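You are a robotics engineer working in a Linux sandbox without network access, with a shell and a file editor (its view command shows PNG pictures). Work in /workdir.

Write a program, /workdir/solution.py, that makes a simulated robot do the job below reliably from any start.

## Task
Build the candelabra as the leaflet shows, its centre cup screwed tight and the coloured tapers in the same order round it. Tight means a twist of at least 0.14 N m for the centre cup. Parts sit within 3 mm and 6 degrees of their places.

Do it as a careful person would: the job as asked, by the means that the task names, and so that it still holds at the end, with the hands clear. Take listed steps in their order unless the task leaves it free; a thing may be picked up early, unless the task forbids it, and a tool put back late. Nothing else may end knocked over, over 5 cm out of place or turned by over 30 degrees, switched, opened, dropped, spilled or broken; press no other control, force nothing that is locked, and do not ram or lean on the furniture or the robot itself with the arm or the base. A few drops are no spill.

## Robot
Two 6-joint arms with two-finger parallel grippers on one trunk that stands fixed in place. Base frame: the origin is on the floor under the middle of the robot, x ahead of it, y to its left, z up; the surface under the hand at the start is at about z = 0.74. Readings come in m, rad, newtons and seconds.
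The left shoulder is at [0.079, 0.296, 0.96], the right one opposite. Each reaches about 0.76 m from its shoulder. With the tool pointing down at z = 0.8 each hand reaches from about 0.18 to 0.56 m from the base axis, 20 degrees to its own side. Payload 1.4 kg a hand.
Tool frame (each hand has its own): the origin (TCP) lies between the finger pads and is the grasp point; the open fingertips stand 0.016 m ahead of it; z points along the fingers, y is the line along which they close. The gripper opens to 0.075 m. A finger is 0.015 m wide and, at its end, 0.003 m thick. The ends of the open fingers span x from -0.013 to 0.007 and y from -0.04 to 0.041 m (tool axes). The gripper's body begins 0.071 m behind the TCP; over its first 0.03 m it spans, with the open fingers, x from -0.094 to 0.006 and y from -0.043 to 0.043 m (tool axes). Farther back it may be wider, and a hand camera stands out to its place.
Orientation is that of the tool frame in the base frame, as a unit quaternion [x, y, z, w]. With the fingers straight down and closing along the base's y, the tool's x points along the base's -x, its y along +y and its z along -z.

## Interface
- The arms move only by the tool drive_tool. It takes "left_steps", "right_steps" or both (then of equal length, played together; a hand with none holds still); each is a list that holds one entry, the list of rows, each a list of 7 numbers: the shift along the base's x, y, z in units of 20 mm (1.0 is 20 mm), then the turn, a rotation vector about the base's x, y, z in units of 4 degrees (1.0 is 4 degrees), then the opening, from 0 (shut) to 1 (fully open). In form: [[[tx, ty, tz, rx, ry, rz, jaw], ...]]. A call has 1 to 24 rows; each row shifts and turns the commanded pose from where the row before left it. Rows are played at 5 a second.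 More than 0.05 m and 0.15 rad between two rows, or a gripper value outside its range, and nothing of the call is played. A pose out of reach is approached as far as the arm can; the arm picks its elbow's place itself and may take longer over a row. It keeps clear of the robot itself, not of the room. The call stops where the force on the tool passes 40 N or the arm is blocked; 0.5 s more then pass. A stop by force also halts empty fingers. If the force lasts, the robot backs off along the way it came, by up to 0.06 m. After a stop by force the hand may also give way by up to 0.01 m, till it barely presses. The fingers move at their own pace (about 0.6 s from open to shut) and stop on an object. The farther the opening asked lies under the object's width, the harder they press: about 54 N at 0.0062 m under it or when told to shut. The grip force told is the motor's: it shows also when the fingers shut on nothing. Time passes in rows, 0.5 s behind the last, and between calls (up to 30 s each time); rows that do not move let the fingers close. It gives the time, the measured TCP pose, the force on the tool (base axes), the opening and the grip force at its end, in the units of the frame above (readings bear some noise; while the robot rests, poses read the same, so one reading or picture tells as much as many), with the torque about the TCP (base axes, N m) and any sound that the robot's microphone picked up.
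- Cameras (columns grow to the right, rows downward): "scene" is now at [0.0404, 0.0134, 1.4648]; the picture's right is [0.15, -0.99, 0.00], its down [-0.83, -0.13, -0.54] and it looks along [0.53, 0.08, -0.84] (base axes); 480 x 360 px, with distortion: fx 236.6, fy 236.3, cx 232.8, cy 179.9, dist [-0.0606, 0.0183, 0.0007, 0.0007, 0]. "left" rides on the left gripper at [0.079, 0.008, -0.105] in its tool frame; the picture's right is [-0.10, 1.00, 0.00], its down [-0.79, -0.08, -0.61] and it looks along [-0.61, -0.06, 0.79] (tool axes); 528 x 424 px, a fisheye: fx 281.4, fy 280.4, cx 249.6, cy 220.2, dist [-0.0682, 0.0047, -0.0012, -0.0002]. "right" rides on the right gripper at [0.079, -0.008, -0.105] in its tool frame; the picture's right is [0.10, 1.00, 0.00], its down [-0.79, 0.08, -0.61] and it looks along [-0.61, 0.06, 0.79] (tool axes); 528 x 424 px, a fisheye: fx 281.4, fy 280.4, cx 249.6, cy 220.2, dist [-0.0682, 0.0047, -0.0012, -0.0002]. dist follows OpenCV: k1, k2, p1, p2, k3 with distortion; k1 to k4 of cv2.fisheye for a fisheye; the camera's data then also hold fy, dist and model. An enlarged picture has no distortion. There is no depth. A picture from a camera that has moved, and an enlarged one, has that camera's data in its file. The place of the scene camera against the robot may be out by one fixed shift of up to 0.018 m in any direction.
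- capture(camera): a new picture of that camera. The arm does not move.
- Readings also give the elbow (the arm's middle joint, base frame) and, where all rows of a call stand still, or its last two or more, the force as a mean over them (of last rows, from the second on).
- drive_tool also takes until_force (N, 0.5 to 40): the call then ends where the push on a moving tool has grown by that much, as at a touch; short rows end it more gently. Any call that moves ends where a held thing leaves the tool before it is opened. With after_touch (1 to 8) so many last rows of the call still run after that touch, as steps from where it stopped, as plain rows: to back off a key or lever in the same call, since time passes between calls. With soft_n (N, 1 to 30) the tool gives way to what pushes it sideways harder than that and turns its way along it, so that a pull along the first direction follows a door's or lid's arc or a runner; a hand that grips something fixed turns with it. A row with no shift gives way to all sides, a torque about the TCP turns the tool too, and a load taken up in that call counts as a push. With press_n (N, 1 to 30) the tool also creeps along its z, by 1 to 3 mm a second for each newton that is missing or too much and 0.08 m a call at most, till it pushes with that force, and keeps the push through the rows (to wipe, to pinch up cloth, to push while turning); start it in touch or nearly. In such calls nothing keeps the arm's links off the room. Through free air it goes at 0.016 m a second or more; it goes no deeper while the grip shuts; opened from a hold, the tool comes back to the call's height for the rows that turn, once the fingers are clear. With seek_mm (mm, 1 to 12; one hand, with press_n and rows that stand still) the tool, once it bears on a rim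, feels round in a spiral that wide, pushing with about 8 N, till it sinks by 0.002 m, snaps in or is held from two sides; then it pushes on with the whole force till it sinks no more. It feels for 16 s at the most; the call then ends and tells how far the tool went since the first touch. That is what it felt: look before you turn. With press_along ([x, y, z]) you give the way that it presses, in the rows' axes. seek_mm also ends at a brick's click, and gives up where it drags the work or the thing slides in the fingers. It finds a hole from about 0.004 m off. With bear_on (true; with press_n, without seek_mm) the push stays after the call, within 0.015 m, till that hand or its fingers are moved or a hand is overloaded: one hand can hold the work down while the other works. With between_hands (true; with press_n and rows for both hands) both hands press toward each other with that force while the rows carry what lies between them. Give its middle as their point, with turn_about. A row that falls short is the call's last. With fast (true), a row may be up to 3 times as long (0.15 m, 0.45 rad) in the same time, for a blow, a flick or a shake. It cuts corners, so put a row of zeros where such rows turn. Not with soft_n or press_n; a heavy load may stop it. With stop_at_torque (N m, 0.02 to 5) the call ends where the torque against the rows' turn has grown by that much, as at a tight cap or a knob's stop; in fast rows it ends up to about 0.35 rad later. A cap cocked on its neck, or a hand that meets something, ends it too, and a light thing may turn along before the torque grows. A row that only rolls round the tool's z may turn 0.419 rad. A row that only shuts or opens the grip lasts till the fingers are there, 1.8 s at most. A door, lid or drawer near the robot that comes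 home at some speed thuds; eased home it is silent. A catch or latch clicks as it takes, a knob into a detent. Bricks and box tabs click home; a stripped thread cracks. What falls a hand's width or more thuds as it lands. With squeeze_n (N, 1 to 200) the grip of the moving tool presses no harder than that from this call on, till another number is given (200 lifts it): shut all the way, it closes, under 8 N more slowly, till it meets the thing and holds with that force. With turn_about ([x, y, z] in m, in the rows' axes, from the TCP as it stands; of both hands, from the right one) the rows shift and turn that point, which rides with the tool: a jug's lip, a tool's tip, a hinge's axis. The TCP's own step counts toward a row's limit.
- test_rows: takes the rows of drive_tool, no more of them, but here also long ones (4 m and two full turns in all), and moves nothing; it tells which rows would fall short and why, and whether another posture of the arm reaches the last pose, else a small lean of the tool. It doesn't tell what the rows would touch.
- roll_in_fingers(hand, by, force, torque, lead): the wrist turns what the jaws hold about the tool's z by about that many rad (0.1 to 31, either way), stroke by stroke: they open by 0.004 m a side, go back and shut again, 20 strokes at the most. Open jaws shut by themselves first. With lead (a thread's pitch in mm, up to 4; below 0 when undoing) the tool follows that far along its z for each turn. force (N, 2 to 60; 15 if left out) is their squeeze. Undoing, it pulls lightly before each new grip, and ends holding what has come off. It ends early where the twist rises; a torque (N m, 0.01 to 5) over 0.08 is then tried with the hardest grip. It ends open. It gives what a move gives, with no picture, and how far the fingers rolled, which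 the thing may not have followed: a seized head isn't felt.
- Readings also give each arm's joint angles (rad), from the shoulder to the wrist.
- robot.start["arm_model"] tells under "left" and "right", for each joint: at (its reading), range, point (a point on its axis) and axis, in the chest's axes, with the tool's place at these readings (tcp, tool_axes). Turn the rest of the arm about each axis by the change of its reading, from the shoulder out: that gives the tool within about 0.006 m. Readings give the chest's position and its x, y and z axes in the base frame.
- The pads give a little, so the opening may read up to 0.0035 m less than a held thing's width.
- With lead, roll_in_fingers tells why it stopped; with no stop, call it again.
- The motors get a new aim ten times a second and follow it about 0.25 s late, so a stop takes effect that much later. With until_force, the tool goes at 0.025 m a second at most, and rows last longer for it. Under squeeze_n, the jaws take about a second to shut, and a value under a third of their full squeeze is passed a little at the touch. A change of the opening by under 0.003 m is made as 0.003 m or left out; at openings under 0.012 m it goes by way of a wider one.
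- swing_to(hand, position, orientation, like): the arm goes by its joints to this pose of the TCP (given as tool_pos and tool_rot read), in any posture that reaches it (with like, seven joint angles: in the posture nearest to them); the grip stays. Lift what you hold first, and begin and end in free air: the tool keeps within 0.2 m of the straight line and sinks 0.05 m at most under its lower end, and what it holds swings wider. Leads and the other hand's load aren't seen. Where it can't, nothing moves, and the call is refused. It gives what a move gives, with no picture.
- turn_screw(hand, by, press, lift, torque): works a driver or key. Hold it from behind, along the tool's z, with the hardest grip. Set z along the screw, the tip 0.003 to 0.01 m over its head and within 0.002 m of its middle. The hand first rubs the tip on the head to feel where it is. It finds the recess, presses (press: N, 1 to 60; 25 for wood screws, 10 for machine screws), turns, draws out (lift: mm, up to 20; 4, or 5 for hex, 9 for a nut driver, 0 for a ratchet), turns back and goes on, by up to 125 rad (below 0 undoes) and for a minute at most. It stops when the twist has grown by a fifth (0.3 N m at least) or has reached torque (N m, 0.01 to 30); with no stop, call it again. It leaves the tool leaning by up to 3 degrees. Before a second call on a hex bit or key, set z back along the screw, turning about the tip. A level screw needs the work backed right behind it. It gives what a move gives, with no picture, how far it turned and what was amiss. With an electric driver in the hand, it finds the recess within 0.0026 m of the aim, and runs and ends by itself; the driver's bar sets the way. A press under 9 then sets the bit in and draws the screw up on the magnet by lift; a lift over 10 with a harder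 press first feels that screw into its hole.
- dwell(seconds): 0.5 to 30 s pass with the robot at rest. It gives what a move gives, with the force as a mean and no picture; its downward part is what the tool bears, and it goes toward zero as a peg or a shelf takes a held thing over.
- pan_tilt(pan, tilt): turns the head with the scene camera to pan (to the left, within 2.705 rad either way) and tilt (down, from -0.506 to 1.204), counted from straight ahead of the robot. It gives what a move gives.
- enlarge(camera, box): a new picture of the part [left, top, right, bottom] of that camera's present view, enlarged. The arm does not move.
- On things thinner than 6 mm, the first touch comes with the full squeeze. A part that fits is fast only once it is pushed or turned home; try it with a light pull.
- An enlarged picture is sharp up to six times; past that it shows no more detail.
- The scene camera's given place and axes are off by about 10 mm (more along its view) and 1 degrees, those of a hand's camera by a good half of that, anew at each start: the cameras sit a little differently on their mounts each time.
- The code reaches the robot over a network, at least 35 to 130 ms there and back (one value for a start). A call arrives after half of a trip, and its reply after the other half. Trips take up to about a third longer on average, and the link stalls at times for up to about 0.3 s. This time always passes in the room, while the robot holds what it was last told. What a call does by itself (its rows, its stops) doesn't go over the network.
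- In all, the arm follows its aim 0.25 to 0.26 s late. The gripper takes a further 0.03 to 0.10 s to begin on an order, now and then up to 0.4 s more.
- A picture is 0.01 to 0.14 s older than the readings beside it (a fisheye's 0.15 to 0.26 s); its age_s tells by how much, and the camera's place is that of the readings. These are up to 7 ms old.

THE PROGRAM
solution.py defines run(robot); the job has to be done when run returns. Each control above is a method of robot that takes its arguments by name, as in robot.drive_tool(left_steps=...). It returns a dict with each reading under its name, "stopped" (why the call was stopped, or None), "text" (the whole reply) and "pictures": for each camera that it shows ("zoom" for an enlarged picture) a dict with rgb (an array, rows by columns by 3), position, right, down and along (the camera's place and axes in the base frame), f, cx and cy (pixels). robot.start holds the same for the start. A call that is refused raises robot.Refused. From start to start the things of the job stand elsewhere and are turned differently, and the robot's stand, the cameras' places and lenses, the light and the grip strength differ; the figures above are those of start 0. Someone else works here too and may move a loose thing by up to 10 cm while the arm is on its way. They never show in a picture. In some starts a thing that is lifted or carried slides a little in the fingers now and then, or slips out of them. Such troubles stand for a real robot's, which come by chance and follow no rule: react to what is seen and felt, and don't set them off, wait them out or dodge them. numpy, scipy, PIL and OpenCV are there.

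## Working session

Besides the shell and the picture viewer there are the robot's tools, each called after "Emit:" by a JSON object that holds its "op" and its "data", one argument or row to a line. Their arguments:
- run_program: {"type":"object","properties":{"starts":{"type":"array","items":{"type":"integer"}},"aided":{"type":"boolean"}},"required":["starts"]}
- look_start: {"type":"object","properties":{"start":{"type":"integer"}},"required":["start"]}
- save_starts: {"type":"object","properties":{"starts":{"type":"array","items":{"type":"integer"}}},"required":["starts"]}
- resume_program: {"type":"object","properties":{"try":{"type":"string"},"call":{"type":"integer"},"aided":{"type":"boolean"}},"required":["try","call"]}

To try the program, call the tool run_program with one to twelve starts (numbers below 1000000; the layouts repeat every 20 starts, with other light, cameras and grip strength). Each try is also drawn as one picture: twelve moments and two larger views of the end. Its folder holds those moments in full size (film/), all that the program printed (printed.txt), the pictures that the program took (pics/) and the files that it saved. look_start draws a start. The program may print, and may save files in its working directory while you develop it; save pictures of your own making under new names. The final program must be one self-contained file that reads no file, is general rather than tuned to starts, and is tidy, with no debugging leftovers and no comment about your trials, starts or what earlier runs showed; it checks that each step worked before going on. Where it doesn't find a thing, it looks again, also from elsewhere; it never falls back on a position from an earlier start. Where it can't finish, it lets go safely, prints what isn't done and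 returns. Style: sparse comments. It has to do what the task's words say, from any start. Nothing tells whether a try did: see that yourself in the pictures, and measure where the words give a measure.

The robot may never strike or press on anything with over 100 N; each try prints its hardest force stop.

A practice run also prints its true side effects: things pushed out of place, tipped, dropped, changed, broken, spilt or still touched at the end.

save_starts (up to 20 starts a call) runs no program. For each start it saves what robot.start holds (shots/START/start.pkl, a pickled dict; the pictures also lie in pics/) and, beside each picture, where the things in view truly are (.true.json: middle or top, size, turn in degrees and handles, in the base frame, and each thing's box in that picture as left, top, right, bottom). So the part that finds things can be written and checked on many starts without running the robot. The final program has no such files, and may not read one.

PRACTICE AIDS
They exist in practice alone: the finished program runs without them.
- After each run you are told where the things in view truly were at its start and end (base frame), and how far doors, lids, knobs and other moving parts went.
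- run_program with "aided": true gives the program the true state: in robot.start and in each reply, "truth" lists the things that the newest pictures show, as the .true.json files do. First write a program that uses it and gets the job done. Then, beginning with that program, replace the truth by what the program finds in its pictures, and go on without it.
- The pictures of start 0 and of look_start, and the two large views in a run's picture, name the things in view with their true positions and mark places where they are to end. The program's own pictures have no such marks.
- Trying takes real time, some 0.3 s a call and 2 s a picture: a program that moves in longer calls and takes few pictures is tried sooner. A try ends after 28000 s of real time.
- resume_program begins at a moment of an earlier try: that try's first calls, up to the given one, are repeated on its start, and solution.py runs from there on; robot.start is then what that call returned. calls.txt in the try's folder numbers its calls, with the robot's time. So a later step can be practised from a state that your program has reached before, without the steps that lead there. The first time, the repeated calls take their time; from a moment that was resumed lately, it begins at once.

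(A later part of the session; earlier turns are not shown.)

```bash
cd /workdir; ls runs | tail -5; grep -E "SEARCH|EASE|SURVEY|scan|PRINT|Error" runs/017*/log.txt | cut -c1-260 | head -60
```

```text
016_start33
016_start34
016_start36
017_start23
017_start34
runs/017_start23/log.txt:SURVEY call 15 found 19 members 0 foot [0.532 0.097 0.740] -25  8s ['yellow', 'orange', 'pink', 'blue', 'teal']
runs/017_start23/log.txt:SURVEY call 23 found 19 members 0 foot [0.530 0.096 0.740] 47  7s ['yellow', 'orange', 'pink', 'blue', 'teal']
runs/017_start23/log.txt:   scan True
runs/017_start23/log.txt:SEARCH arm True [0.602 0.471 0.761] [-208.5 -287.7 81.0 109.9 -81.9 -71.3]
runs/017_start23/log.txt:   scan False
runs/017_start23/log.txt:   scan True
runs/017_start23/log.txt:SEARCH dish True [0.358 -0.129 0.747] [91.7 -256.0 -1.4 31.8 -1.3 -0.0]
runs/017_start23/log.txt:EASE [0.000 0.000 -0.016 0.021 0.001 0.002] t: 66.5
runs/017_start34/log.txt:SURVEY call 15 found 19 members 0 foot [0.504 0.035 0.740] 75  9s ['yellow', 'orange', 'pink', 'blue', 'teal']
runs/017_start34/log.txt:SURVEY call 23 found 19 members 0 foot [0.504 0.037 0.740] 75  8s ['yellow', 'orange', 'pink', 'blue', 'teal']
runs/017_start34/log.txt:   scan True
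runs/017_start34/log.txt:SEARCH arm True [0.671 0.389 0.745] [-77.9 -196.1 9.8 88.2 61.0 -80.6]
runs/017_start34/log.txt:   scan False
runs/017_start34/log.txt:   scan True
runs/017_start34/log.txt:SEARCH dish True [0.513 -0.187 0.745] [-11.0 -24.3 1.7 12.8 -0.4 -6.6]
runs/017_start34/log.txt:EASE [0.000 0.000 -0.013 0.019 -0.000 0.001] t: 58.8
```

```bash
cd /workdir; wc -l src/*; cat dev/ex_t.py; cat dev/sm.py
```

```text
   189 src/10_geom.py
   179 src/20_shape.py
   327 src/30_fit.py
   126 src/40_parts.py
   305 src/50_hand.py
   109 src/60_room.py
   297 src/70_survey.py
   224 src/80_plan.py
   372 src/85_work.py
   274 src/90_job.py
  2402 total
def _t(self):
    for w in self.workers: w.calibrate()
    self.survey(self.GAZES[1]); self.survey(self.GAZES[2]); room=self.room
    for name in ('arm','dish'):
        loose=[b for b in room.parts if b.name==name]; b=max(loose,key=lambda b:tilt_of(b.T)); 
        hidden=[x for x in loose if x is not b]; room.parts.remove(b)
        r=self.search(name); say('SEARCH',name,r,_f(b.p,3),_f(between(b.T,room.parts[-1].T)/np.repeat([MM,DEG],3)))
    h=self.workers[0].hand; q=h.q.copy(); h.ease_off(); say('EASE',_f(h.q-q,3),h.link.readings['text'][:300])
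    for w in self.workers: w.park()
Job.run=_t
import sys,re,glob
# compact story of runs
for d in sorted(sum([glob.glob(f'/workdir/runs/{a}*') for a in sys.argv[1:]],[])):
    out=[]; low=[]
    def flush():
        if low: out.append('('+' '.join(low)+')'); low.clear()
    for l in open(d+'/log.txt'):
        if m:=re.match(r'   next_move (\w)\w+ (.*) at .* tilt (\d+) lean (-?\d+)',l): flush(); out.append('\n %s %s t%s l%s'%(m[1].upper(),m[2],m[3],m[4]))
        elif m:=re.match(r'>> (mount|screw|slide_foot|lay_down) .*call (\d+)',l): flush(); out.append('%s#%s'%(m[1][0],m[2]))
        elif m:=re.match(r'   (?:lower|wiggle) to (\S+): \[(\S+) (\S+) (\S+)\]',l): low.append(l[-2].lower()*('wig' in l)+'%.0f'%float(m[4]))
        elif m:=re.match(r'   mount RESULT .*? (ok|CROOKED)(.*)',l): flush(); out.append(m[1])
        elif m:=re.match(r'LOOK #(\d+) LOST (\w+)',l): flush(); out.append('LOST#%s'%m[1])
        elif m:=re.match(r'PRINT (.*) call (\d+)',l): flush(); out.append('[%s#%s]'%(m[1].replace('Trouble: ','').replace('the ','').replace(' is not where it was expected','?')[:40],m[2]))
        elif m:=re.match(r'SURVEY call (\d+) found (\d+) members (\d+)',l): flush(); out.append('S%s/%s'%(m[2],m[3]))
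        elif m:=re.match(r'   twist (\S+) z (\S+) yaw \S+ tq (\S+)',l):
            if float(m[3])>.25: out.append('tq%s@%s'%(m[3],m[2]))
        elif 'sound' in l: flush(); out.append('SOUND'+l.split()[0])
        elif l.startswith('Traceback'): out.append('CRASH')
    flush(); print(d.split('/')[-1],' '.join(out))
```

```bash
cd /workdir; cat src/90_job.py
```

```text
# ---------------------------------------------------------------- the job

def raised(z, x=0.0):
    return pose(None, np.array([x, 0, z]) * MM)


class Job:
    GAZES = (0.1, 0.95), (0.3, 0.88), (-0.1, 1.02)
    EASY, PATIENCE = 0.35, 14

    def __init__(self, robot):
        self.link = Link(robot)
        self.room = Room(self.link)
        self.planner = Planner(self.room)
        self.workers = [Worker(Hand(self.link, side), self.room, self.planner) for side in HANDS]
        self.foot = Body("foot", FOOT, pose(None, TABLE * UP))
        base = Place("foot")
        base.part = self.foot
        self.arms = [Place("arm", base, socket_pose(k)) for k in range(5)]
        self.centre = Place("centre cup", base, raised(CUP_SEAT))
        self.dishes = [Place("dish", arm, raised(ARM_CUP_TOP - CUP_WALL, ARM_LENGTH)) for arm in self.arms]
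        self.dishes.append(Place("dish", self.centre, raised(CENTRE_CUP_TOP - CUP_WALL)))
        self.white = Place("white", self.centre, raised(CENTRE_CUP_TOP - CUP_DEPTH))
        self.tapers = [Place(None, arm, raised(ARM_CUP_TOP - CUP_DEPTH, ARM_LENGTH)) for arm in self.arms]
        self.stages = [self.arms, [self.centre], self.dishes, [self.white], self.tapers]
        self.places = [place for stage in self.stages for place in stage]
        self.tight = self.fresh = False

    def members(self):
        return [place.part for place in self.places if place.part]

    def read_leaflet(self, card):
        for along, up in ((0.06, 0.05), (0.06, 0.08), (0.03, 0.04), (0.1, 0.06), (0.01, 0.07)):
            order = read_order(self.room.picture(card.point([(0.015, along, up)])))
            if order:
                # The sockets count counter-clockwise.
                for place, name in zip(self.tapers, order[::-1]):
                    place.name = name
                return
        raise Failed("the leaflet can't be read")

    def survey(self, gaze):
        """Finds everything anew with the scene camera."""
        room = self.room
        for worker in self.workers:
            worker.recover()
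            worker.park()
        room.turn_head(*gaze)
        held = [worker.hand.held for worker in self.workers if worker.hand.held]
        survey = Survey(room, room.mosaic())
        survey.boards()
        card = survey.leaflet()
        if not self.tapers[0].name:
            self.read_leaflet(card)
        survey.candelabra(self.foot, self.members())
        for place in self.places:
            place.part = place.part if place.part in survey.found else None
        self.tight &= bool(self.centre.part)
        for body in held:
            survey.add(body)
        survey.racked_arms()
        survey.stood_tapers()
        survey.hunt({"arm": (ARM, 5), "centre cup": (CENTRE_CUP, 1)})
        survey.hunt({"dish": (DISH, 6)})
        for name, shape in TAPERS.items():
            survey.hunt({name: (shape, 1)})
        room.parts, room.fixtures = survey.found, [card] + survey.clutter()
        self.fresh = True

    def search(self, name):
        """Looks over the table with the hands' cameras for a part that the scene camera does not show."""
        for x, y in ((0.55, 0.1), (0.55, -0.2), (0.3, -0.2), (0.3, 0.1), (0.3, 0.4), (0.55, 0.4)):
            worker, point = self.workers[y < 0], np.array([x, y, TABLE])
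            T = self.planner.lookout(worker.hand, point)
            if T is not None:
                self.use(worker).travel(T)
                if worker.scan(name, point):
                    return True
        return False

    def slides_clear(self, goal):
        """Whether the foot, with its arms, can slide and turn to a pose."""
        room, foot, riders = self.room, self.foot, self.room.assembly(self.foot)
        rim = np.array([(*(0.075 * heading(a))[:2], z) for a in np.arange(0, 6.3, 0.15) for z in (0.006, 0.02)])
        way = [nudged(foot.T, between(foot.T, goal) * share) for share in np.linspace(0.15, 1, 20)]
        groups = [rim] + [apply(body.seat, KINDS[body.name].skin) for body in riders if body.on is foot]
        things, ground = room.gaps(way, groups, self.planner.obstacles(*riders))
        return room.inside(goal[:3, 3]) > 0.09 and things.min() > 0.012 and ground.min() > 0.003

    def foot_spot(self):
        """Where both hands reach all round the foot, and how much better that is than where it stands."""
        foot, riders = self.foot, self.room.assembly(self.foot)
        others = np.array([b.middle()[:2] for b in self.room.parts if b not in riders] + [(9, 9)])

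        def cost(spot):
            crowding = max(0, 0.19 - np.linalg.norm(others - spot, axis=1).min())
            return spot[0] + 0.7 * abs(spot[1] - 0.06) + 25 * crowding ** 2 + crowding

        for spot in sorted(itertools.product(np.arange(0.3, 0.5, 0.01), np.arange(-0.04, 0.17, 0.01)), key=cost):
            if cost(spot) < cost(foot.p[:2]) and self.slides_clear(pose(foot.T[:3, :3], (*spot, TABLE))):
                return np.array([*spot, TABLE]), cost(foot.p[:2]) - cost(spot)
        return foot.p, 0

    def place_scores(self, loose, empty):
        return np.max([self.planner.moves(worker.hand, loose, empty)[0].max(0) for worker in self.workers], 0)

    def move_foot(self, loose, empty):
        """Slides and turns the foot if it stands badly or no empty socket is easy; tells whether it did."""
        planner, foot, start = self.planner, self.foot, self.foot.T
        spot, gain = self.foot_spot()
        now, astray = self.place_scores(loose, empty), gain > (0.05 if self.members() else 0.025)
        if now.max() > self.EASY and not astray:
            return False
        takes = np.array([planner.to_take(worker.hand, foot) * FOOT_KIND.merit for worker in self.workers])
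        options = [(0 if astray else np.minimum(now, 0.55).sum() + 0.1, None)]
        for turn in range(-144, 145, 18) if self.members() else range(-24, 37, 12):
            goal = pose(rot(turn * DEG * UP) @ start[:3, :3], spot)
            if not self.slides_clear(goal):
                continue
            way = np.array([nudged(start, between(start, goal) * share) for share in (0.25, 0.5, 0.75)])
            self.room.move(foot, goal)
            grips = takes * [planner.to_put(w.hand, foot, goal, FOOT_KIND.holds)
                             * (w.hand.solve(way[:, None, None] @ FOOT_KIND.holds)[1].min(0) > 0.08) for w in self.workers]
            if grips.max() > 0.15:
                value = np.minimum(self.place_scores(loose, empty), 0.55).sum() * min(1, 0.5 + grips.max()) - 3e-4 * abs(turn)
                best = np.unravel_index(grips.argmax(), grips.shape)
                options.append((value + astray, (self.workers[best[0]], FOOT_KIND.holds[best[1:]], goal)))
            self.room.move(foot, start)
        choice = max(options, key=lambda option: option[0])[1]
        if choice:
            self.use(choice[0]).slide_foot(foot, *choice[1:])
        return bool(choice)

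    def turn_order(self, loose):
        """The order of the tapers may begin at any arm: picks the beginning that suits the hands best."""
        names = [place.name for place in self.tapers]
        orders = [names[k:] + names[:k] for k in range(5)]
        scores = [self.place_scores(loose, [Place(name, p.base, p.seat) for name, p in zip(order, self.tapers)]) for order in orders]
        for place, name in zip(self.tapers, orders[np.log(np.array(scores) + 0.01).sum(1).argmax()]):
            place.name = name

    def use(self, worker):
        for other in self.workers:
            if other is not worker:
                other.park()
        return worker

    def loose_for(self, empty):
        """The parts for some places; one that sits crooked on the candelabra comes first."""
        loose = [b for b in self.room.parts if b.name in [place.name for place in empty] and b not in self.members()]
        if loose:
            return [b for b in loose if root_of(b) is self.foot] or loose
        if self.fresh and self.search(empty[0].name):
            return self.loose_for(empty)
        raise Failed(f"no {empty[0].name} was found")

    def next_move(self, loose, empty):
        """Picks a worker, a part, its hold and its place: awkward parts and far places first."""
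        options = [self.planner.moves(worker.hand, loose, empty) for worker in self.workers]
        scores = np.array([scores * (0.8 if worker.parked() else 1) for worker, (scores, _) in zip(self.workers, options)])
        moves = []
        best = scores.max(0)
        for i, j in [*zip(*linear_sum_assignment(-np.log(best + 1e-3))), np.unravel_index(best.argmax(), best.shape)]:
            k = scores[:, i, j].argmax()
            worker, score = self.workers[k], scores[k, i, j]
            urge = 1 + (tilt_of(loose[i].T) > 20 * DEG) + norm((empty[j].T[:3, 3] - worker.hand.chain.base)[:2])
            urge += 10 * max(0, 0.2 - norm((loose[i].middle() - self.foot.p)[:2]))
            if score > 0.04:
                moves.append((urge * (score > 0.8 * self.EASY) + 0.01 * score, worker, loose[i], options[k][1][i, j], empty[j]))
        return max(moves, key=lambda move: move[0])[1:] if moves else None

    def shift_loose(self, loose, empty):
        """Lays an awkward part down where it can be taken well."""
        options = []
        for worker, part in itertools.product(self.workers, loose):
            for kind in [KINDS[part.name]] + [FLANGE_KIND] * (part.name == "arm"):
                merits = self.planner.to_take(worker.hand, part, kind).ravel()
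                best = np.argsort(-merits)[:min(12, np.count_nonzero(merits))]
                if len(best):
                    holds = kind.holds.reshape(-1, 4, 4)[best]
                    options.append((*self.planner.new_rest(worker.hand, part, kind, holds, merits[best], empty), worker, part, kind))
        score, hold, T, worker, part, kind = max(options, key=lambda option: option[0], default=[0] * 6)
        if not score:
            raise Failed(f"no hand can take the {loose[0].name}")
        self.use(worker).take(part, hold, kind)
        worker.lift()
        worker.lay_down(T)

    def put_aside(self, worker, empty):
        hand = worker.hand
        T = self.planner.new_rest(hand, hand.held, worker.grip, inv(hand.held.seat)[None], 1, empty)[2]
        if T is None:
            raise Failed(f"there is no room to lay the {hand.held.name} down")
        self.use(worker).lay_down(T)

    def fill(self, empty):
        """Works toward filling one of the empty places; tells whether things have to be found anew after that."""
        worker = next((w for w in self.workers if w.hand.held), None)
        if worker:
            place = worker.place_for(empty)
            if not place:
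                self.put_aside(worker, [place for place in empty if place.name == worker.hand.held.name])
                return True
        else:
            loose = self.loose_for(empty)
            if empty[0] in self.arms and self.move_foot(loose, empty):
                return False
            if empty == self.tapers:
                self.turn_order(loose)
            move = self.next_move(loose, empty)
            if not move:
                self.shift_loose(loose, empty)
                return True
            worker, part, hold, place = move
            self.use(worker).take(part, hold)
            worker.lift()
            worker.look(part)
        self.use(worker).mount(place)
        return False

    def tighten(self):
        worker = max(self.workers, key=lambda w: self.planner.stroke(w.hand, self.centre.part)[0] * (0.7 if w.parked() else 1))
        self.use(worker).screw(self.centre)
        self.tight = True

    def step(self):
        """Does the next thing that the leaflet asks for; tells whether things have to be found anew after that."""
        for stage in self.stages:
            if stage is self.dishes and not self.tight:
                self.tighten()
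                return False
            empty = [place for place in stage if not place.part]
            if empty:
                return self.fill(empty)
        return True

    def undone(self):
        return [f"{place.name or 'taper'} not in place" for place in self.places if not place.part] + ["centre cup not tight"] * (not self.tight)

    def run(self):
        """Goes on for as long as it gets further; each trouble is followed by a new look at everything."""
        uncalibrated, stale, least, idle = list(self.workers), True, len(self.undone()), 0
        while idle < self.PATIENCE:
            try:
                while uncalibrated:
                    uncalibrated[-1].calibrate()
                    uncalibrated.pop()
                if stale:
                    self.survey(self.GAZES[idle // 3 % len(self.GAZES)])
                    if not self.undone():
                        print("The candelabra is built.")
                        return
                stale = self.step()
            except Failed as trouble:
                print(f"Trouble: {trouble}.")
                stale = True
            left, self.fresh = len(self.undone()), False
            least, idle = min(least, left), 0 if left < least else idle + 1
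        self.give_up()

    def give_up(self):
        for worker in self.workers:
            try:
                worker.recover()
                if worker.hand.held:
                    self.put_aside(worker, [])
                worker.park()
            except Failed as trouble:
                print(f"Trouble: {trouble}.")
        print("Not done:", ", ".join(self.undone()) or "the last check")


def run(robot):
    Job(robot).run()
```

```bash
cd /workdir; cat src/85_work.py
```

```text
# ---------------------------------------------------------------- what one hand does

SEATED = spread(0.5, 2.5)
JUST_PUT = spread(np.array([0.5, 0.5, 2.5]), 3)
GRASP_SLACK, ENTRY_SLACK = spread(np.array([1.8, 1.8, 1.2]), 2.5), spread(np.array([0.7, 0.7, 2]), 1.3)
TIGHT = 0.35  # N m as read, of which the wrist's friction may be 0.15


def root_of(body):
    return root_of(body.on) if body.on else body


def grip_doubt(seat, slip=1):
    """How a part may have moved in the fingers, in its own axes: mostly it swivels between the pads."""
    lever = np.eye(6)
    lever[:3, 3:] = -skew(seat[:3, 3] - PAD)
    lever = np.kron(np.eye(2), seat[:3, :3].T) @ lever
    return lever @ np.diag(spread(1.2 * np.array([slip, 1, slip]), np.array([1.5, 3, 1.5]) * slip) ** 2) @ lever.T


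class Worker:
    """Fetches parts and puts them in, guided by the hand's camera."""

    def __init__(self, hand, room, planner):
        self.hand, self.room, self.planner, self.grip = hand, room, planner, None
        self.home = self.aloft(1.1)

    def aloft(self, outward):
        yaw = outward if self.hand.side == "left" else -outward
        return pose(tool_axes(yaw, 0), self.hand.chain.base + 0.24 * heading(yaw) + UP)

    def calibrate(self):
        for outward in (0, 0.4, -0.3, 0.8):
            self.hand.follow([self.hand.solve(self.aloft(outward))[0]], still=1)
            if self.hand.calibrate():
                return
        raise Failed(f"the {self.hand.side} camera does not show the fingers")

    def travel(self, goal):
        self.hand.follow(self.planner.route(self.hand, goal), still=1)

    def parked(self):
        return norm(self.hand.body.p - self.home[:3, 3]) < 0.04

    def park(self):
        if not self.parked():
            self.travel(self.home)

    def look(self, target, point=None, twice=False):
        """Corrects the poses of the hand, of what it holds, and of a target and its neighbours."""
        hand = self.hand
        wanted = [target] + [hand.held] * (hand.held not in (None, target))
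        framed = [b.point(b.shape.hull) for b in (wanted if point is None else wanted[1:])]
        point = target.middle() if point is None else point
        framed = np.vstack([point, point + 0.04 * np.eye(3), point - 0.04 * np.eye(3)] + framed)
        pictures = [hand.picture(framed, 25)] + ([self.room.picture(framed)] if twice else [])
        lost = self.locate(pictures, wanted, point, 1) and self.locate(pictures, wanted, point, 4)
        if lost:
            raise Failed(f"the {lost.name} is not where it was expected")

    def locate(self, pictures, wanted, point, widen):
        """Fits the bodies round a point to the pictures; returns one of the wanted ones if it was not found."""
        hand, room, target, picture = self.hand, self.room, wanted[0], pictures[0]
        seen = [b for b in room.boards + room.parts if in_sight(picture, b)]
        near = sorted(seen, key=lambda b: norm(b.middle() - point) - b.shape.radius)[:7]
        shown = list(dict.fromkeys(wanted + near))
        roots = {root_of(b) for b in shown}
        tied = [b for b in room.boards + room.parts if root_of(b) in roots]
        ties = {b: Tie(b, b.doubt, b.on, b.seat) for b in tied} | {hand.body: hand.tie()}
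        if root_of(target) in room.parts:
            ties[root_of(target)].weight /= widen ** 2
        fit = Fit([picture], shown, list(ties.values()), room.boards + room.parts + [hand.body])
        before = {b: b.T for b in ties}
        reach = np.clip(3 * fit.slack(picture, target, target.middle()), 16, 130)
        standing = [b for b in shown if b is not hand.held]
        rigid = Fit([picture], standing, [ties[b] for b in (hand.body, hand.held) if b], fit.others)
        rigid.seek(picture, standing, reach, 4).refine((3, 2), 200)
        if hand.held:
            ties[hand.held].T = self.find_held(picture, fit.others)
        if target is not hand.held and target.match < 0.6:
            fit.seek(picture, [target], min(reach, 40 * widen), 2)
        fit.refine((3, 2, 1.2, 0.8))
        lost = next((b for b in wanted if not self.found(fit, b)), None)
        if not lost and len(pictures) > 1:
            fit = self.from_above(fit, pictures[1], wanted)
        for body, T in before.items():
            if lost or body in room.parts and not body.on and body.seat is None and body is not target:
                body.T = T
        if not lost:
            at = fit.slot[hand.body]
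            hand.learn(fit.covariance[at, at])
            for body in tied:
                if body.name == "foot" and not body.on:
                    body.seat, body.doubt = levelled(body.T, TABLE), FLAT
        return lost

    def found(self, fit, body):
        """A part of the candelabra that hardly shows is vouched for by the others."""
        if fit.sought[body] < 70 and root_of(body).name == "foot":
            return sum(fit.found[b] for b in fit.shown if root_of(b) is root_of(body)) > 12
        return body.match > 0.42 and fit.found[body] > 25

    def find_held(self, picture, others):
        """Fits the held part, and returns the seat to expect it in: a new one if it has slid in the fingers."""
        hand, part = self.hand, self.hand.held
        Fit([picture], [part], [Tie(part, part.doubt, hand.body, part.seat)], others).seek(picture, [part], 24, 2).refine((2, 1.2), 200)
        kept, match = part.T, part.match
        if match < 0.67:
            pad, axes = hand.body.point(PAD), hand.T[:3, :3]
            turns = [rot(swivel * DEG * axes[:, 1]) @ rot(spin * DEG * kept[:3, 2])
                     for swivel in (-24, -12, 0, 12, 24) for spin in ((0,) if self.grip.round else (-12, 0, 12))]
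            poses = [shifted(turned_about(hand.T @ part.seat, pad, R), slide * MM * axes[:, 2]) for R in turns for slide in (0, 9)]
            Fit([picture], [part], [Tie(part, grip_doubt(part.seat, 5), hand.body, part.seat)], others).ransack(part, poses, 30)
            if part.match > max(match + 0.07, 0.5):
                return inv(hand.T) @ part.T
        part.T, part.match = kept, match
        return part.seat

    def from_above(self, fit, picture, wanted):
        """Adds the scene camera's picture to a fit, which settles the depth along the hand camera's view."""
        picture.carrier = Body("head", None, self.room.head.T)
        tie = Tie(picture.carrier, spread(8, 0.6))
        above = Fit([picture], fit.shown, [tie], fit.others)
        above.seek(picture, [b for b in fit.shown if root_of(b) is root_of(wanted[0])], 50).refine((3, 2, 1.5), 200)
        if above.match < 0.35:
            return fit
        return Fit(fit.pictures + [picture], fit.shown, fit.ties + [tie], fit.others).refine((3, 2, 1.5, 1, 0.8))

    def scan(self, name, point):
        """Looks round a point for a lost part, and tells whether it is there."""
        room, picture = self.room, self.hand.picture(point[None], 200)
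        survey = Survey(room, picture)
        for body in room.parts + room.fixtures[:1] + [self.hand.body]:
            if in_sight(picture, body):
                survey.add(body)
        known = len(survey.found)
        survey.hunt({name: (SHAPES[name], len(survey.named(name)) + 1)})
        for body in survey.found[known:]:
            body.doubt = 2 * LYING
            room.parts.append(body)
        return len(survey.found) > known

    def take(self, part, hold, kind=None):
        hand, kind = self.hand, kind or KINDS[part.name]
        hand.jaw = kind.opening / 0.075
        with self.planner.attempt(part.T @ hold):
            self.travel(backed(part.T @ hold, Planner.STANDOFF))
            self.look(part)
            hand.line(backed(part.T @ hold, 28 * MM))
            self.look(part)
            self.grasp(part, hold, kind)

    def grasp(self, part, hold, kind):
        hand, self.grip = self.hand, kind
        hand.settle(part.T @ hold, PAD, GRASP_SLACK, 3)
        hand.open_to(0, kind.squeeze)
        if not kind.fits(hand.width):
            hand.open_to(kind.opening)
            raise Failed(f"the fingers did not close on the {part.name}")
        seat = inv(hand.T) @ part.T
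        middle = apply(seat, apply(hold, PAD))
        seat = shifted(turned_about(seat, middle, align(seat[:3, 2], seat[:3, 2] * (1, 0, 1))), -middle[1] * EY)
        hand.held, part.on, part.seat, part.doubt = part, hand.body, seat, grip_doubt(seat)
        hand.update()

    def lift(self):
        hand = self.hand
        goal = shifted(hand.T, Planner.RISE * UP)
        for _ in range(2):
            if goal[2, 3] - hand.T[2, 3] > 8 * MM:
                hand.line(goal, 0.008)

    def let_go(self, doubt, on=None, seat=None):
        hand, part = self.hand, self.hand.held
        hand.relax()
        hand.held, part.on, part.seat, part.doubt = None, on, seat, doubt
        hand.open_to(self.grip.opening)

    def draw_back(self):
        hand = self.hand
        poses = np.array([backed(hand.T, by * MM) for by in range(5, 56, 5)])
        hand.through(poses[:max(4, np.cumprod(hand.solve(poses)[1] > 0.02).sum())])

    def slide_foot(self, foot, hold, goal):
        self.take(foot, hold)
        try:
            for _ in range(2):
                self.hand.line(goal @ inv(foot.seat), 0.012, False)
        finally:
            self.let_go(FLAT * (3, 3, 1, 1, 1, 3))
            foot.seat = levelled(foot.T, TABLE)
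            self.room.move(foot, foot.seat)
        self.draw_back()
        self.look(foot)

    def lay_down(self, T):
        """Lays the held part on the ground, and leaves it to the next survey to find how it has come to rest."""
        hand, part = self.hand, self.hand.held
        self.travel(shifted(T, Planner.HOVER * UP) @ inv(part.seat))
        with contextlib.suppress(Failed):
            self.look(part)
        hand.line(shifted(T, -3 * MM * UP) @ inv(part.seat), 0.005, False)
        self.let_go(LYING)
        self.draw_back()

    def recover(self):
        """After trouble: forgets a part that has left the fingers, and gets clear of things."""
        hand, part = self.hand, self.hand.held
        if part and not self.grip.fits(hand.width):
            self.room.parts.remove(part)
            self.let_go(None)
        if self.parked() or self.planner.clearance(hand, hand.q[None])[0][0] > 15 * MM:
            return
        if hand.held:
            self.lift()
        else:
            self.draw_back()

    def place_for(self, empty):
        """The best of the empty places for the part in the hand, if any will do."""
        part = self.hand.held
        holds = (SPINS if self.grip.round else SPINS[:1]) @ inv(part.seat)
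        rated = [(self.planner.to_put(self.hand, part, place.T, holds).max(), place) for place in empty
                 if place.name == part.name and self.grip is KINDS[part.name]]
        score, place = max(rated, key=lambda pair: pair[0], default=(0, None))
        return place if score > 0.1 else None

    def spin_for(self, place):
        """How the held part is best turned about its axis, if it is round."""
        hand, part = self.hand, self.hand.held
        spins = SPINS if self.grip.round else SPINS[:1]
        scores = self.planner.to_put(hand, part, place.T, spins @ inv(part.seat))
        if not scores.any():
            raise Failed(f"the {part.name} can't be put in as it is held")
        return spins[np.argmax(scores * (1 + 0.3 * (np.roll(scores, 1) + np.roll(scores, -1))))]

    def gauge(self, place, spin):
        """Looks, and tells how far aside of its place the held part's tip is, how high, and how it leans."""
        part, tip = self.hand.held, self.grip.tip
        self.look(place.on, place.T[:3, 3], True)
        away = apply(inv(place.T @ spin), part.point(tip)) - tip
        return norm(away[:2]), away[2], norm(between(place.T @ spin, part.T)[3:])

    def lower(self, place, spin, height, free=True):
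        """Takes the held part to a height over its place."""
        hand, part = self.hand, self.hand.held
        goal, tip = shifted(place.T @ spin, height * UP) @ inv(part.seat), apply(part.seat, self.grip.tip)
        if free:
            hand.settle(goal, tip, ENTRY_SLACK, 3)
        else:
            hand.nudge(goal, tip, ENTRY_SLACK * (1, 1, 0.5, 1, 1, 1), False)
        return self.gauge(place, spin)

    def wiggle(self, place, spin, heights, radius, rock):
        """Presses the held part down, circling so that it finds its hole, or rocking so that it does not bind."""
        goal, poses = place.T @ spin, []
        for share in np.linspace(0, 1, 31)[1:]:
            swing = min(share / (0.7 if radius > MM else 0.15), 1, (1 - share) / 0.1)
            way = swing * heading(5 * math.pi * share)
            T = shifted(goal, np.interp(share, (0, 0.7), heights) * UP + radius * way)
            poses.append(turned_about(T, goal[:3, 3], rot(rock * (way - 0.5 * swing * goal[:3, 1]))))
        self.hand.through(np.array(poses) @ inv(self.hand.held.seat), 0.5 * max(radius, rock / 4), False)
        return self.gauge(place, spin)

    def enter(self, place, spin):
        """Starts the held part in its place; returns how high it still is."""
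        kind = self.grip
        for radius in (3 * MM, 4 * MM, 5 * MM):
            for _ in range(3):
                aside, _, lean = self.lower(place, spin, kind.entry + 4 * MM)
                if aside < 1.2 * MM and lean < 2 * DEG:
                    break
            if aside > 5 * MM:
                break
            height = self.lower(place, spin, kind.entry - 7 * MM, False)[1]
            if height > kind.entry - 2.2 * MM:
                height = self.wiggle(place, spin, [kind.entry - 6 * MM] * 2, radius, 0)[1]
            if height < kind.entry - 2.2 * MM:
                return height
        raise Failed(f"the {self.hand.held.name} does not go in")

    def put_in(self, place, spin):
        kind = self.grip
        self.travel(shifted(place.T @ spin, (kind.entry + Planner.HOVER) * UP) @ inv(self.hand.held.seat))
        self.look(place.on, place.T[:3, 3])
        height = self.enter(place, spin)
        for extra, rock in ((4, 2), (6, 3), (9, 3.5), (12, 4)):
            goal = kind.rest - extra * MM
            if height < kind.rest + 1.2 * MM:
                break
            if not kind.round:
                height = self.wiggle(place, spin, (height - 3 * MM, goal), 0, rock * DEG)[1]
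            elif extra < 6:
                height = self.lower(place, spin, goal, False)[1]
            else:
                height = self.wiggle(place, spin, (height - 3 * MM, max(goal, height - 7 * MM)), 2 * MM, 0)[1]

    def mount(self, place):
        """Puts the held part in; if it does not sit right then, it stays a loose part."""
        part, spin = self.hand.held, self.spin_for(place)
        seat = shifted(place.seat @ spin, self.grip.rest * UP)
        with self.planner.attempt(place.T @ spin @ inv(part.seat)):
            self.put_in(place, spin)
        self.let_go(JUST_PUT, place.on, seat)
        self.draw_back()
        self.look(part, None, True)
        off = between(place.on.T @ seat, part.T)
        if norm(off[:3]) < 2.8 * MM and norm(off[3:5]) < 5 * DEG:
            place.part, part.doubt = part, SEATED
        else:
            part.seat = inv(place.on.T) @ part.T

    def circle(self, foot, T, angle, step=0.035, free=False, **options):
        """Takes the hand from a pose round the foot's axis, as along the thread."""
        angles = np.linspace(0, angle, int(abs(angle) / 0.15) + 2)[1:]
        poses = [shifted(turned_about(T, foot.p, rot(a * UP)), a / (2 * math.pi) * PITCH * MM * UP) for a in angles]
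        self.hand.through(poses, step, free, **options)

    def twist(self, foot, angle, step=0.035, **options):
        """Turns the held cup clockwise on its stud, bearing down a little."""
        cup = self.hand.held
        upright = shifted(turned_about(cup.T, cup.p, align(cup.T[:3, 2], UP)), (foot.p - cup.p) * (1, 1, 0) - 2 * MM * UP)
        self.circle(foot, upright @ inv(cup.seat), -angle, step, **options)

    def wind(self, place, span):
        """Turns the held cup; tells whether that has made it tight."""
        hand, cup, foot = self.hand, self.hand.held, place.on
        count = math.ceil(span / (75 * DEG))
        for _ in range(count):
            try:
                self.twist(foot, span / count, 0.035 if (cup.p - place.T[:3, 3])[2] > 0.7 * MM else 0.011, stop_at_torque=0.2)
                met = hand.reading("torque")[2] > 0.25
            except Stopped:
                met = True
            foot.doubt = FLAT * (1, 1, 1, 1, 1, 4)
            self.look(foot, place.T[:3, 3])
            if met:
                for lead in (2, 2, 3, 3, 4, 5, 6):
                    self.twist(foot, lead * DEG)
                    if hand.reading("torque")[2] > TIGHT:
                        return True
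                return False
        return False

    def stroke(self, place, span, hold):
        """Grips the cup, winds it, and goes back with open fingers unless it is tight."""
        hand, cup, foot = self.hand, place.part, place.on
        facing = levelled(cup.T, 0)[:3, :3]
        self.look(cup)
        self.grasp(cup, hold, CUP_KIND)
        try:
            tight = self.wind(place, span)
        finally:
            self.let_go(JUST_PUT, foot, inv(foot.T) @ pose(facing, (*foot.p[:2], cup.p[2])))
            cup.T = foot.T @ cup.seat
        if not tight:
            start = shifted(cup.T @ hold, 3 * MM * UP)
            turned = wrap(bearing(start[:3, 1]) - bearing(hand.T[:3, 1]) - span / 2) + span / 2
            self.circle(foot, turned_about(start, foot.p, rot(-turned * UP)), turned, free=True)
        return tight

    def screw(self, place):
        hand, cup = self.hand, place.part
        span, hold = self.planner.stroke(hand, cup)
        hand.jaw = CUP_KIND.opening / 0.075
        with self.planner.attempt(cup.T @ hold):
            self.travel(backed(cup.T @ hold, 22 * MM))
            tight = any(self.stroke(place, span, hold) for _ in range(int(7 * 2 * math.pi / span) + 3))
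            self.draw_back()
            if not tight or (cup.p - place.T[:3, 3])[2] > 1.8 * MM:
                raise Failed("the centre cup does not screw down")
        cup.seat, cup.doubt = shifted(cup.seat, place.seat[:3, 3] - cup.seat[:3, 3]), SEATED
```

```bash
cd /workdir; (WARP=1 python3 dev/svtest.py > tmp/svtest.out 2>&1 &) ; grep -vE "^   #.*drive_tool" runs/017_start23/log.txt | cut -c1-170 | tail -40
```

```text
   route 1 nodes
   route 1 nodes
   #7 pan_tilt t=11.0 l n=0 F=[0.4 0.0 -0.1] w=75.0  
   #8 capture t=0.0 l n=0 F=[] w=0.0  
SURVEY call 15 found 19 members 0 foot [0.532 0.097 0.740] -25  8s ['yellow', 'orange', 'pink', 'blue', 'teal']
   #16 pan_tilt t=21.1 l n=0 F=[0.3 -0.9 0.1] w=75.0  
   #17 capture t=0.0 l n=0 F=[] w=0.0  
SURVEY call 23 found 19 members 0 foot [0.530 0.096 0.740] 47  7s ['yellow', 'orange', 'pink', 'blue', 'teal']
   route 1 nodes
   scan True
SEARCH arm True [0.602 0.471 0.761] [-208.5 -287.7 81.0 109.9 -81.9 -71.3]
   route 1 nodes
   scan False
   route 1 nodes
   route 1 nodes
   scan True
SEARCH dish True [0.358 -0.129 0.747] [91.7 -256.0 -1.4 31.8 -1.3 -0.0]
>> ease_off call 33
   #34 swing_to t=66.5 l n=0 F=[-0.3 -1.4 -1.3] w=75.0  
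EASE [0.000 0.000 -0.016 0.021 0.001 0.002] t: 66.5
left_tool_pos: [0.1658, 0.5118, 1.0108]
left_tool_rot: [-0.521, 0.853, 0.003, -0.005]
left_contact_force: [-0.3, -1.4, -1.3]
left_torque: [0.03, -0.01, 0.01]
left_gripper_width: 0.075
left_finger_force: 0.1
left_joint angles: [-1.1, 0.044, 0.0, 1.66, 1.445, 1.581, -0.003]
left_elbow: [0.074,
   route 1 nodes
real 129.43040919303894
```

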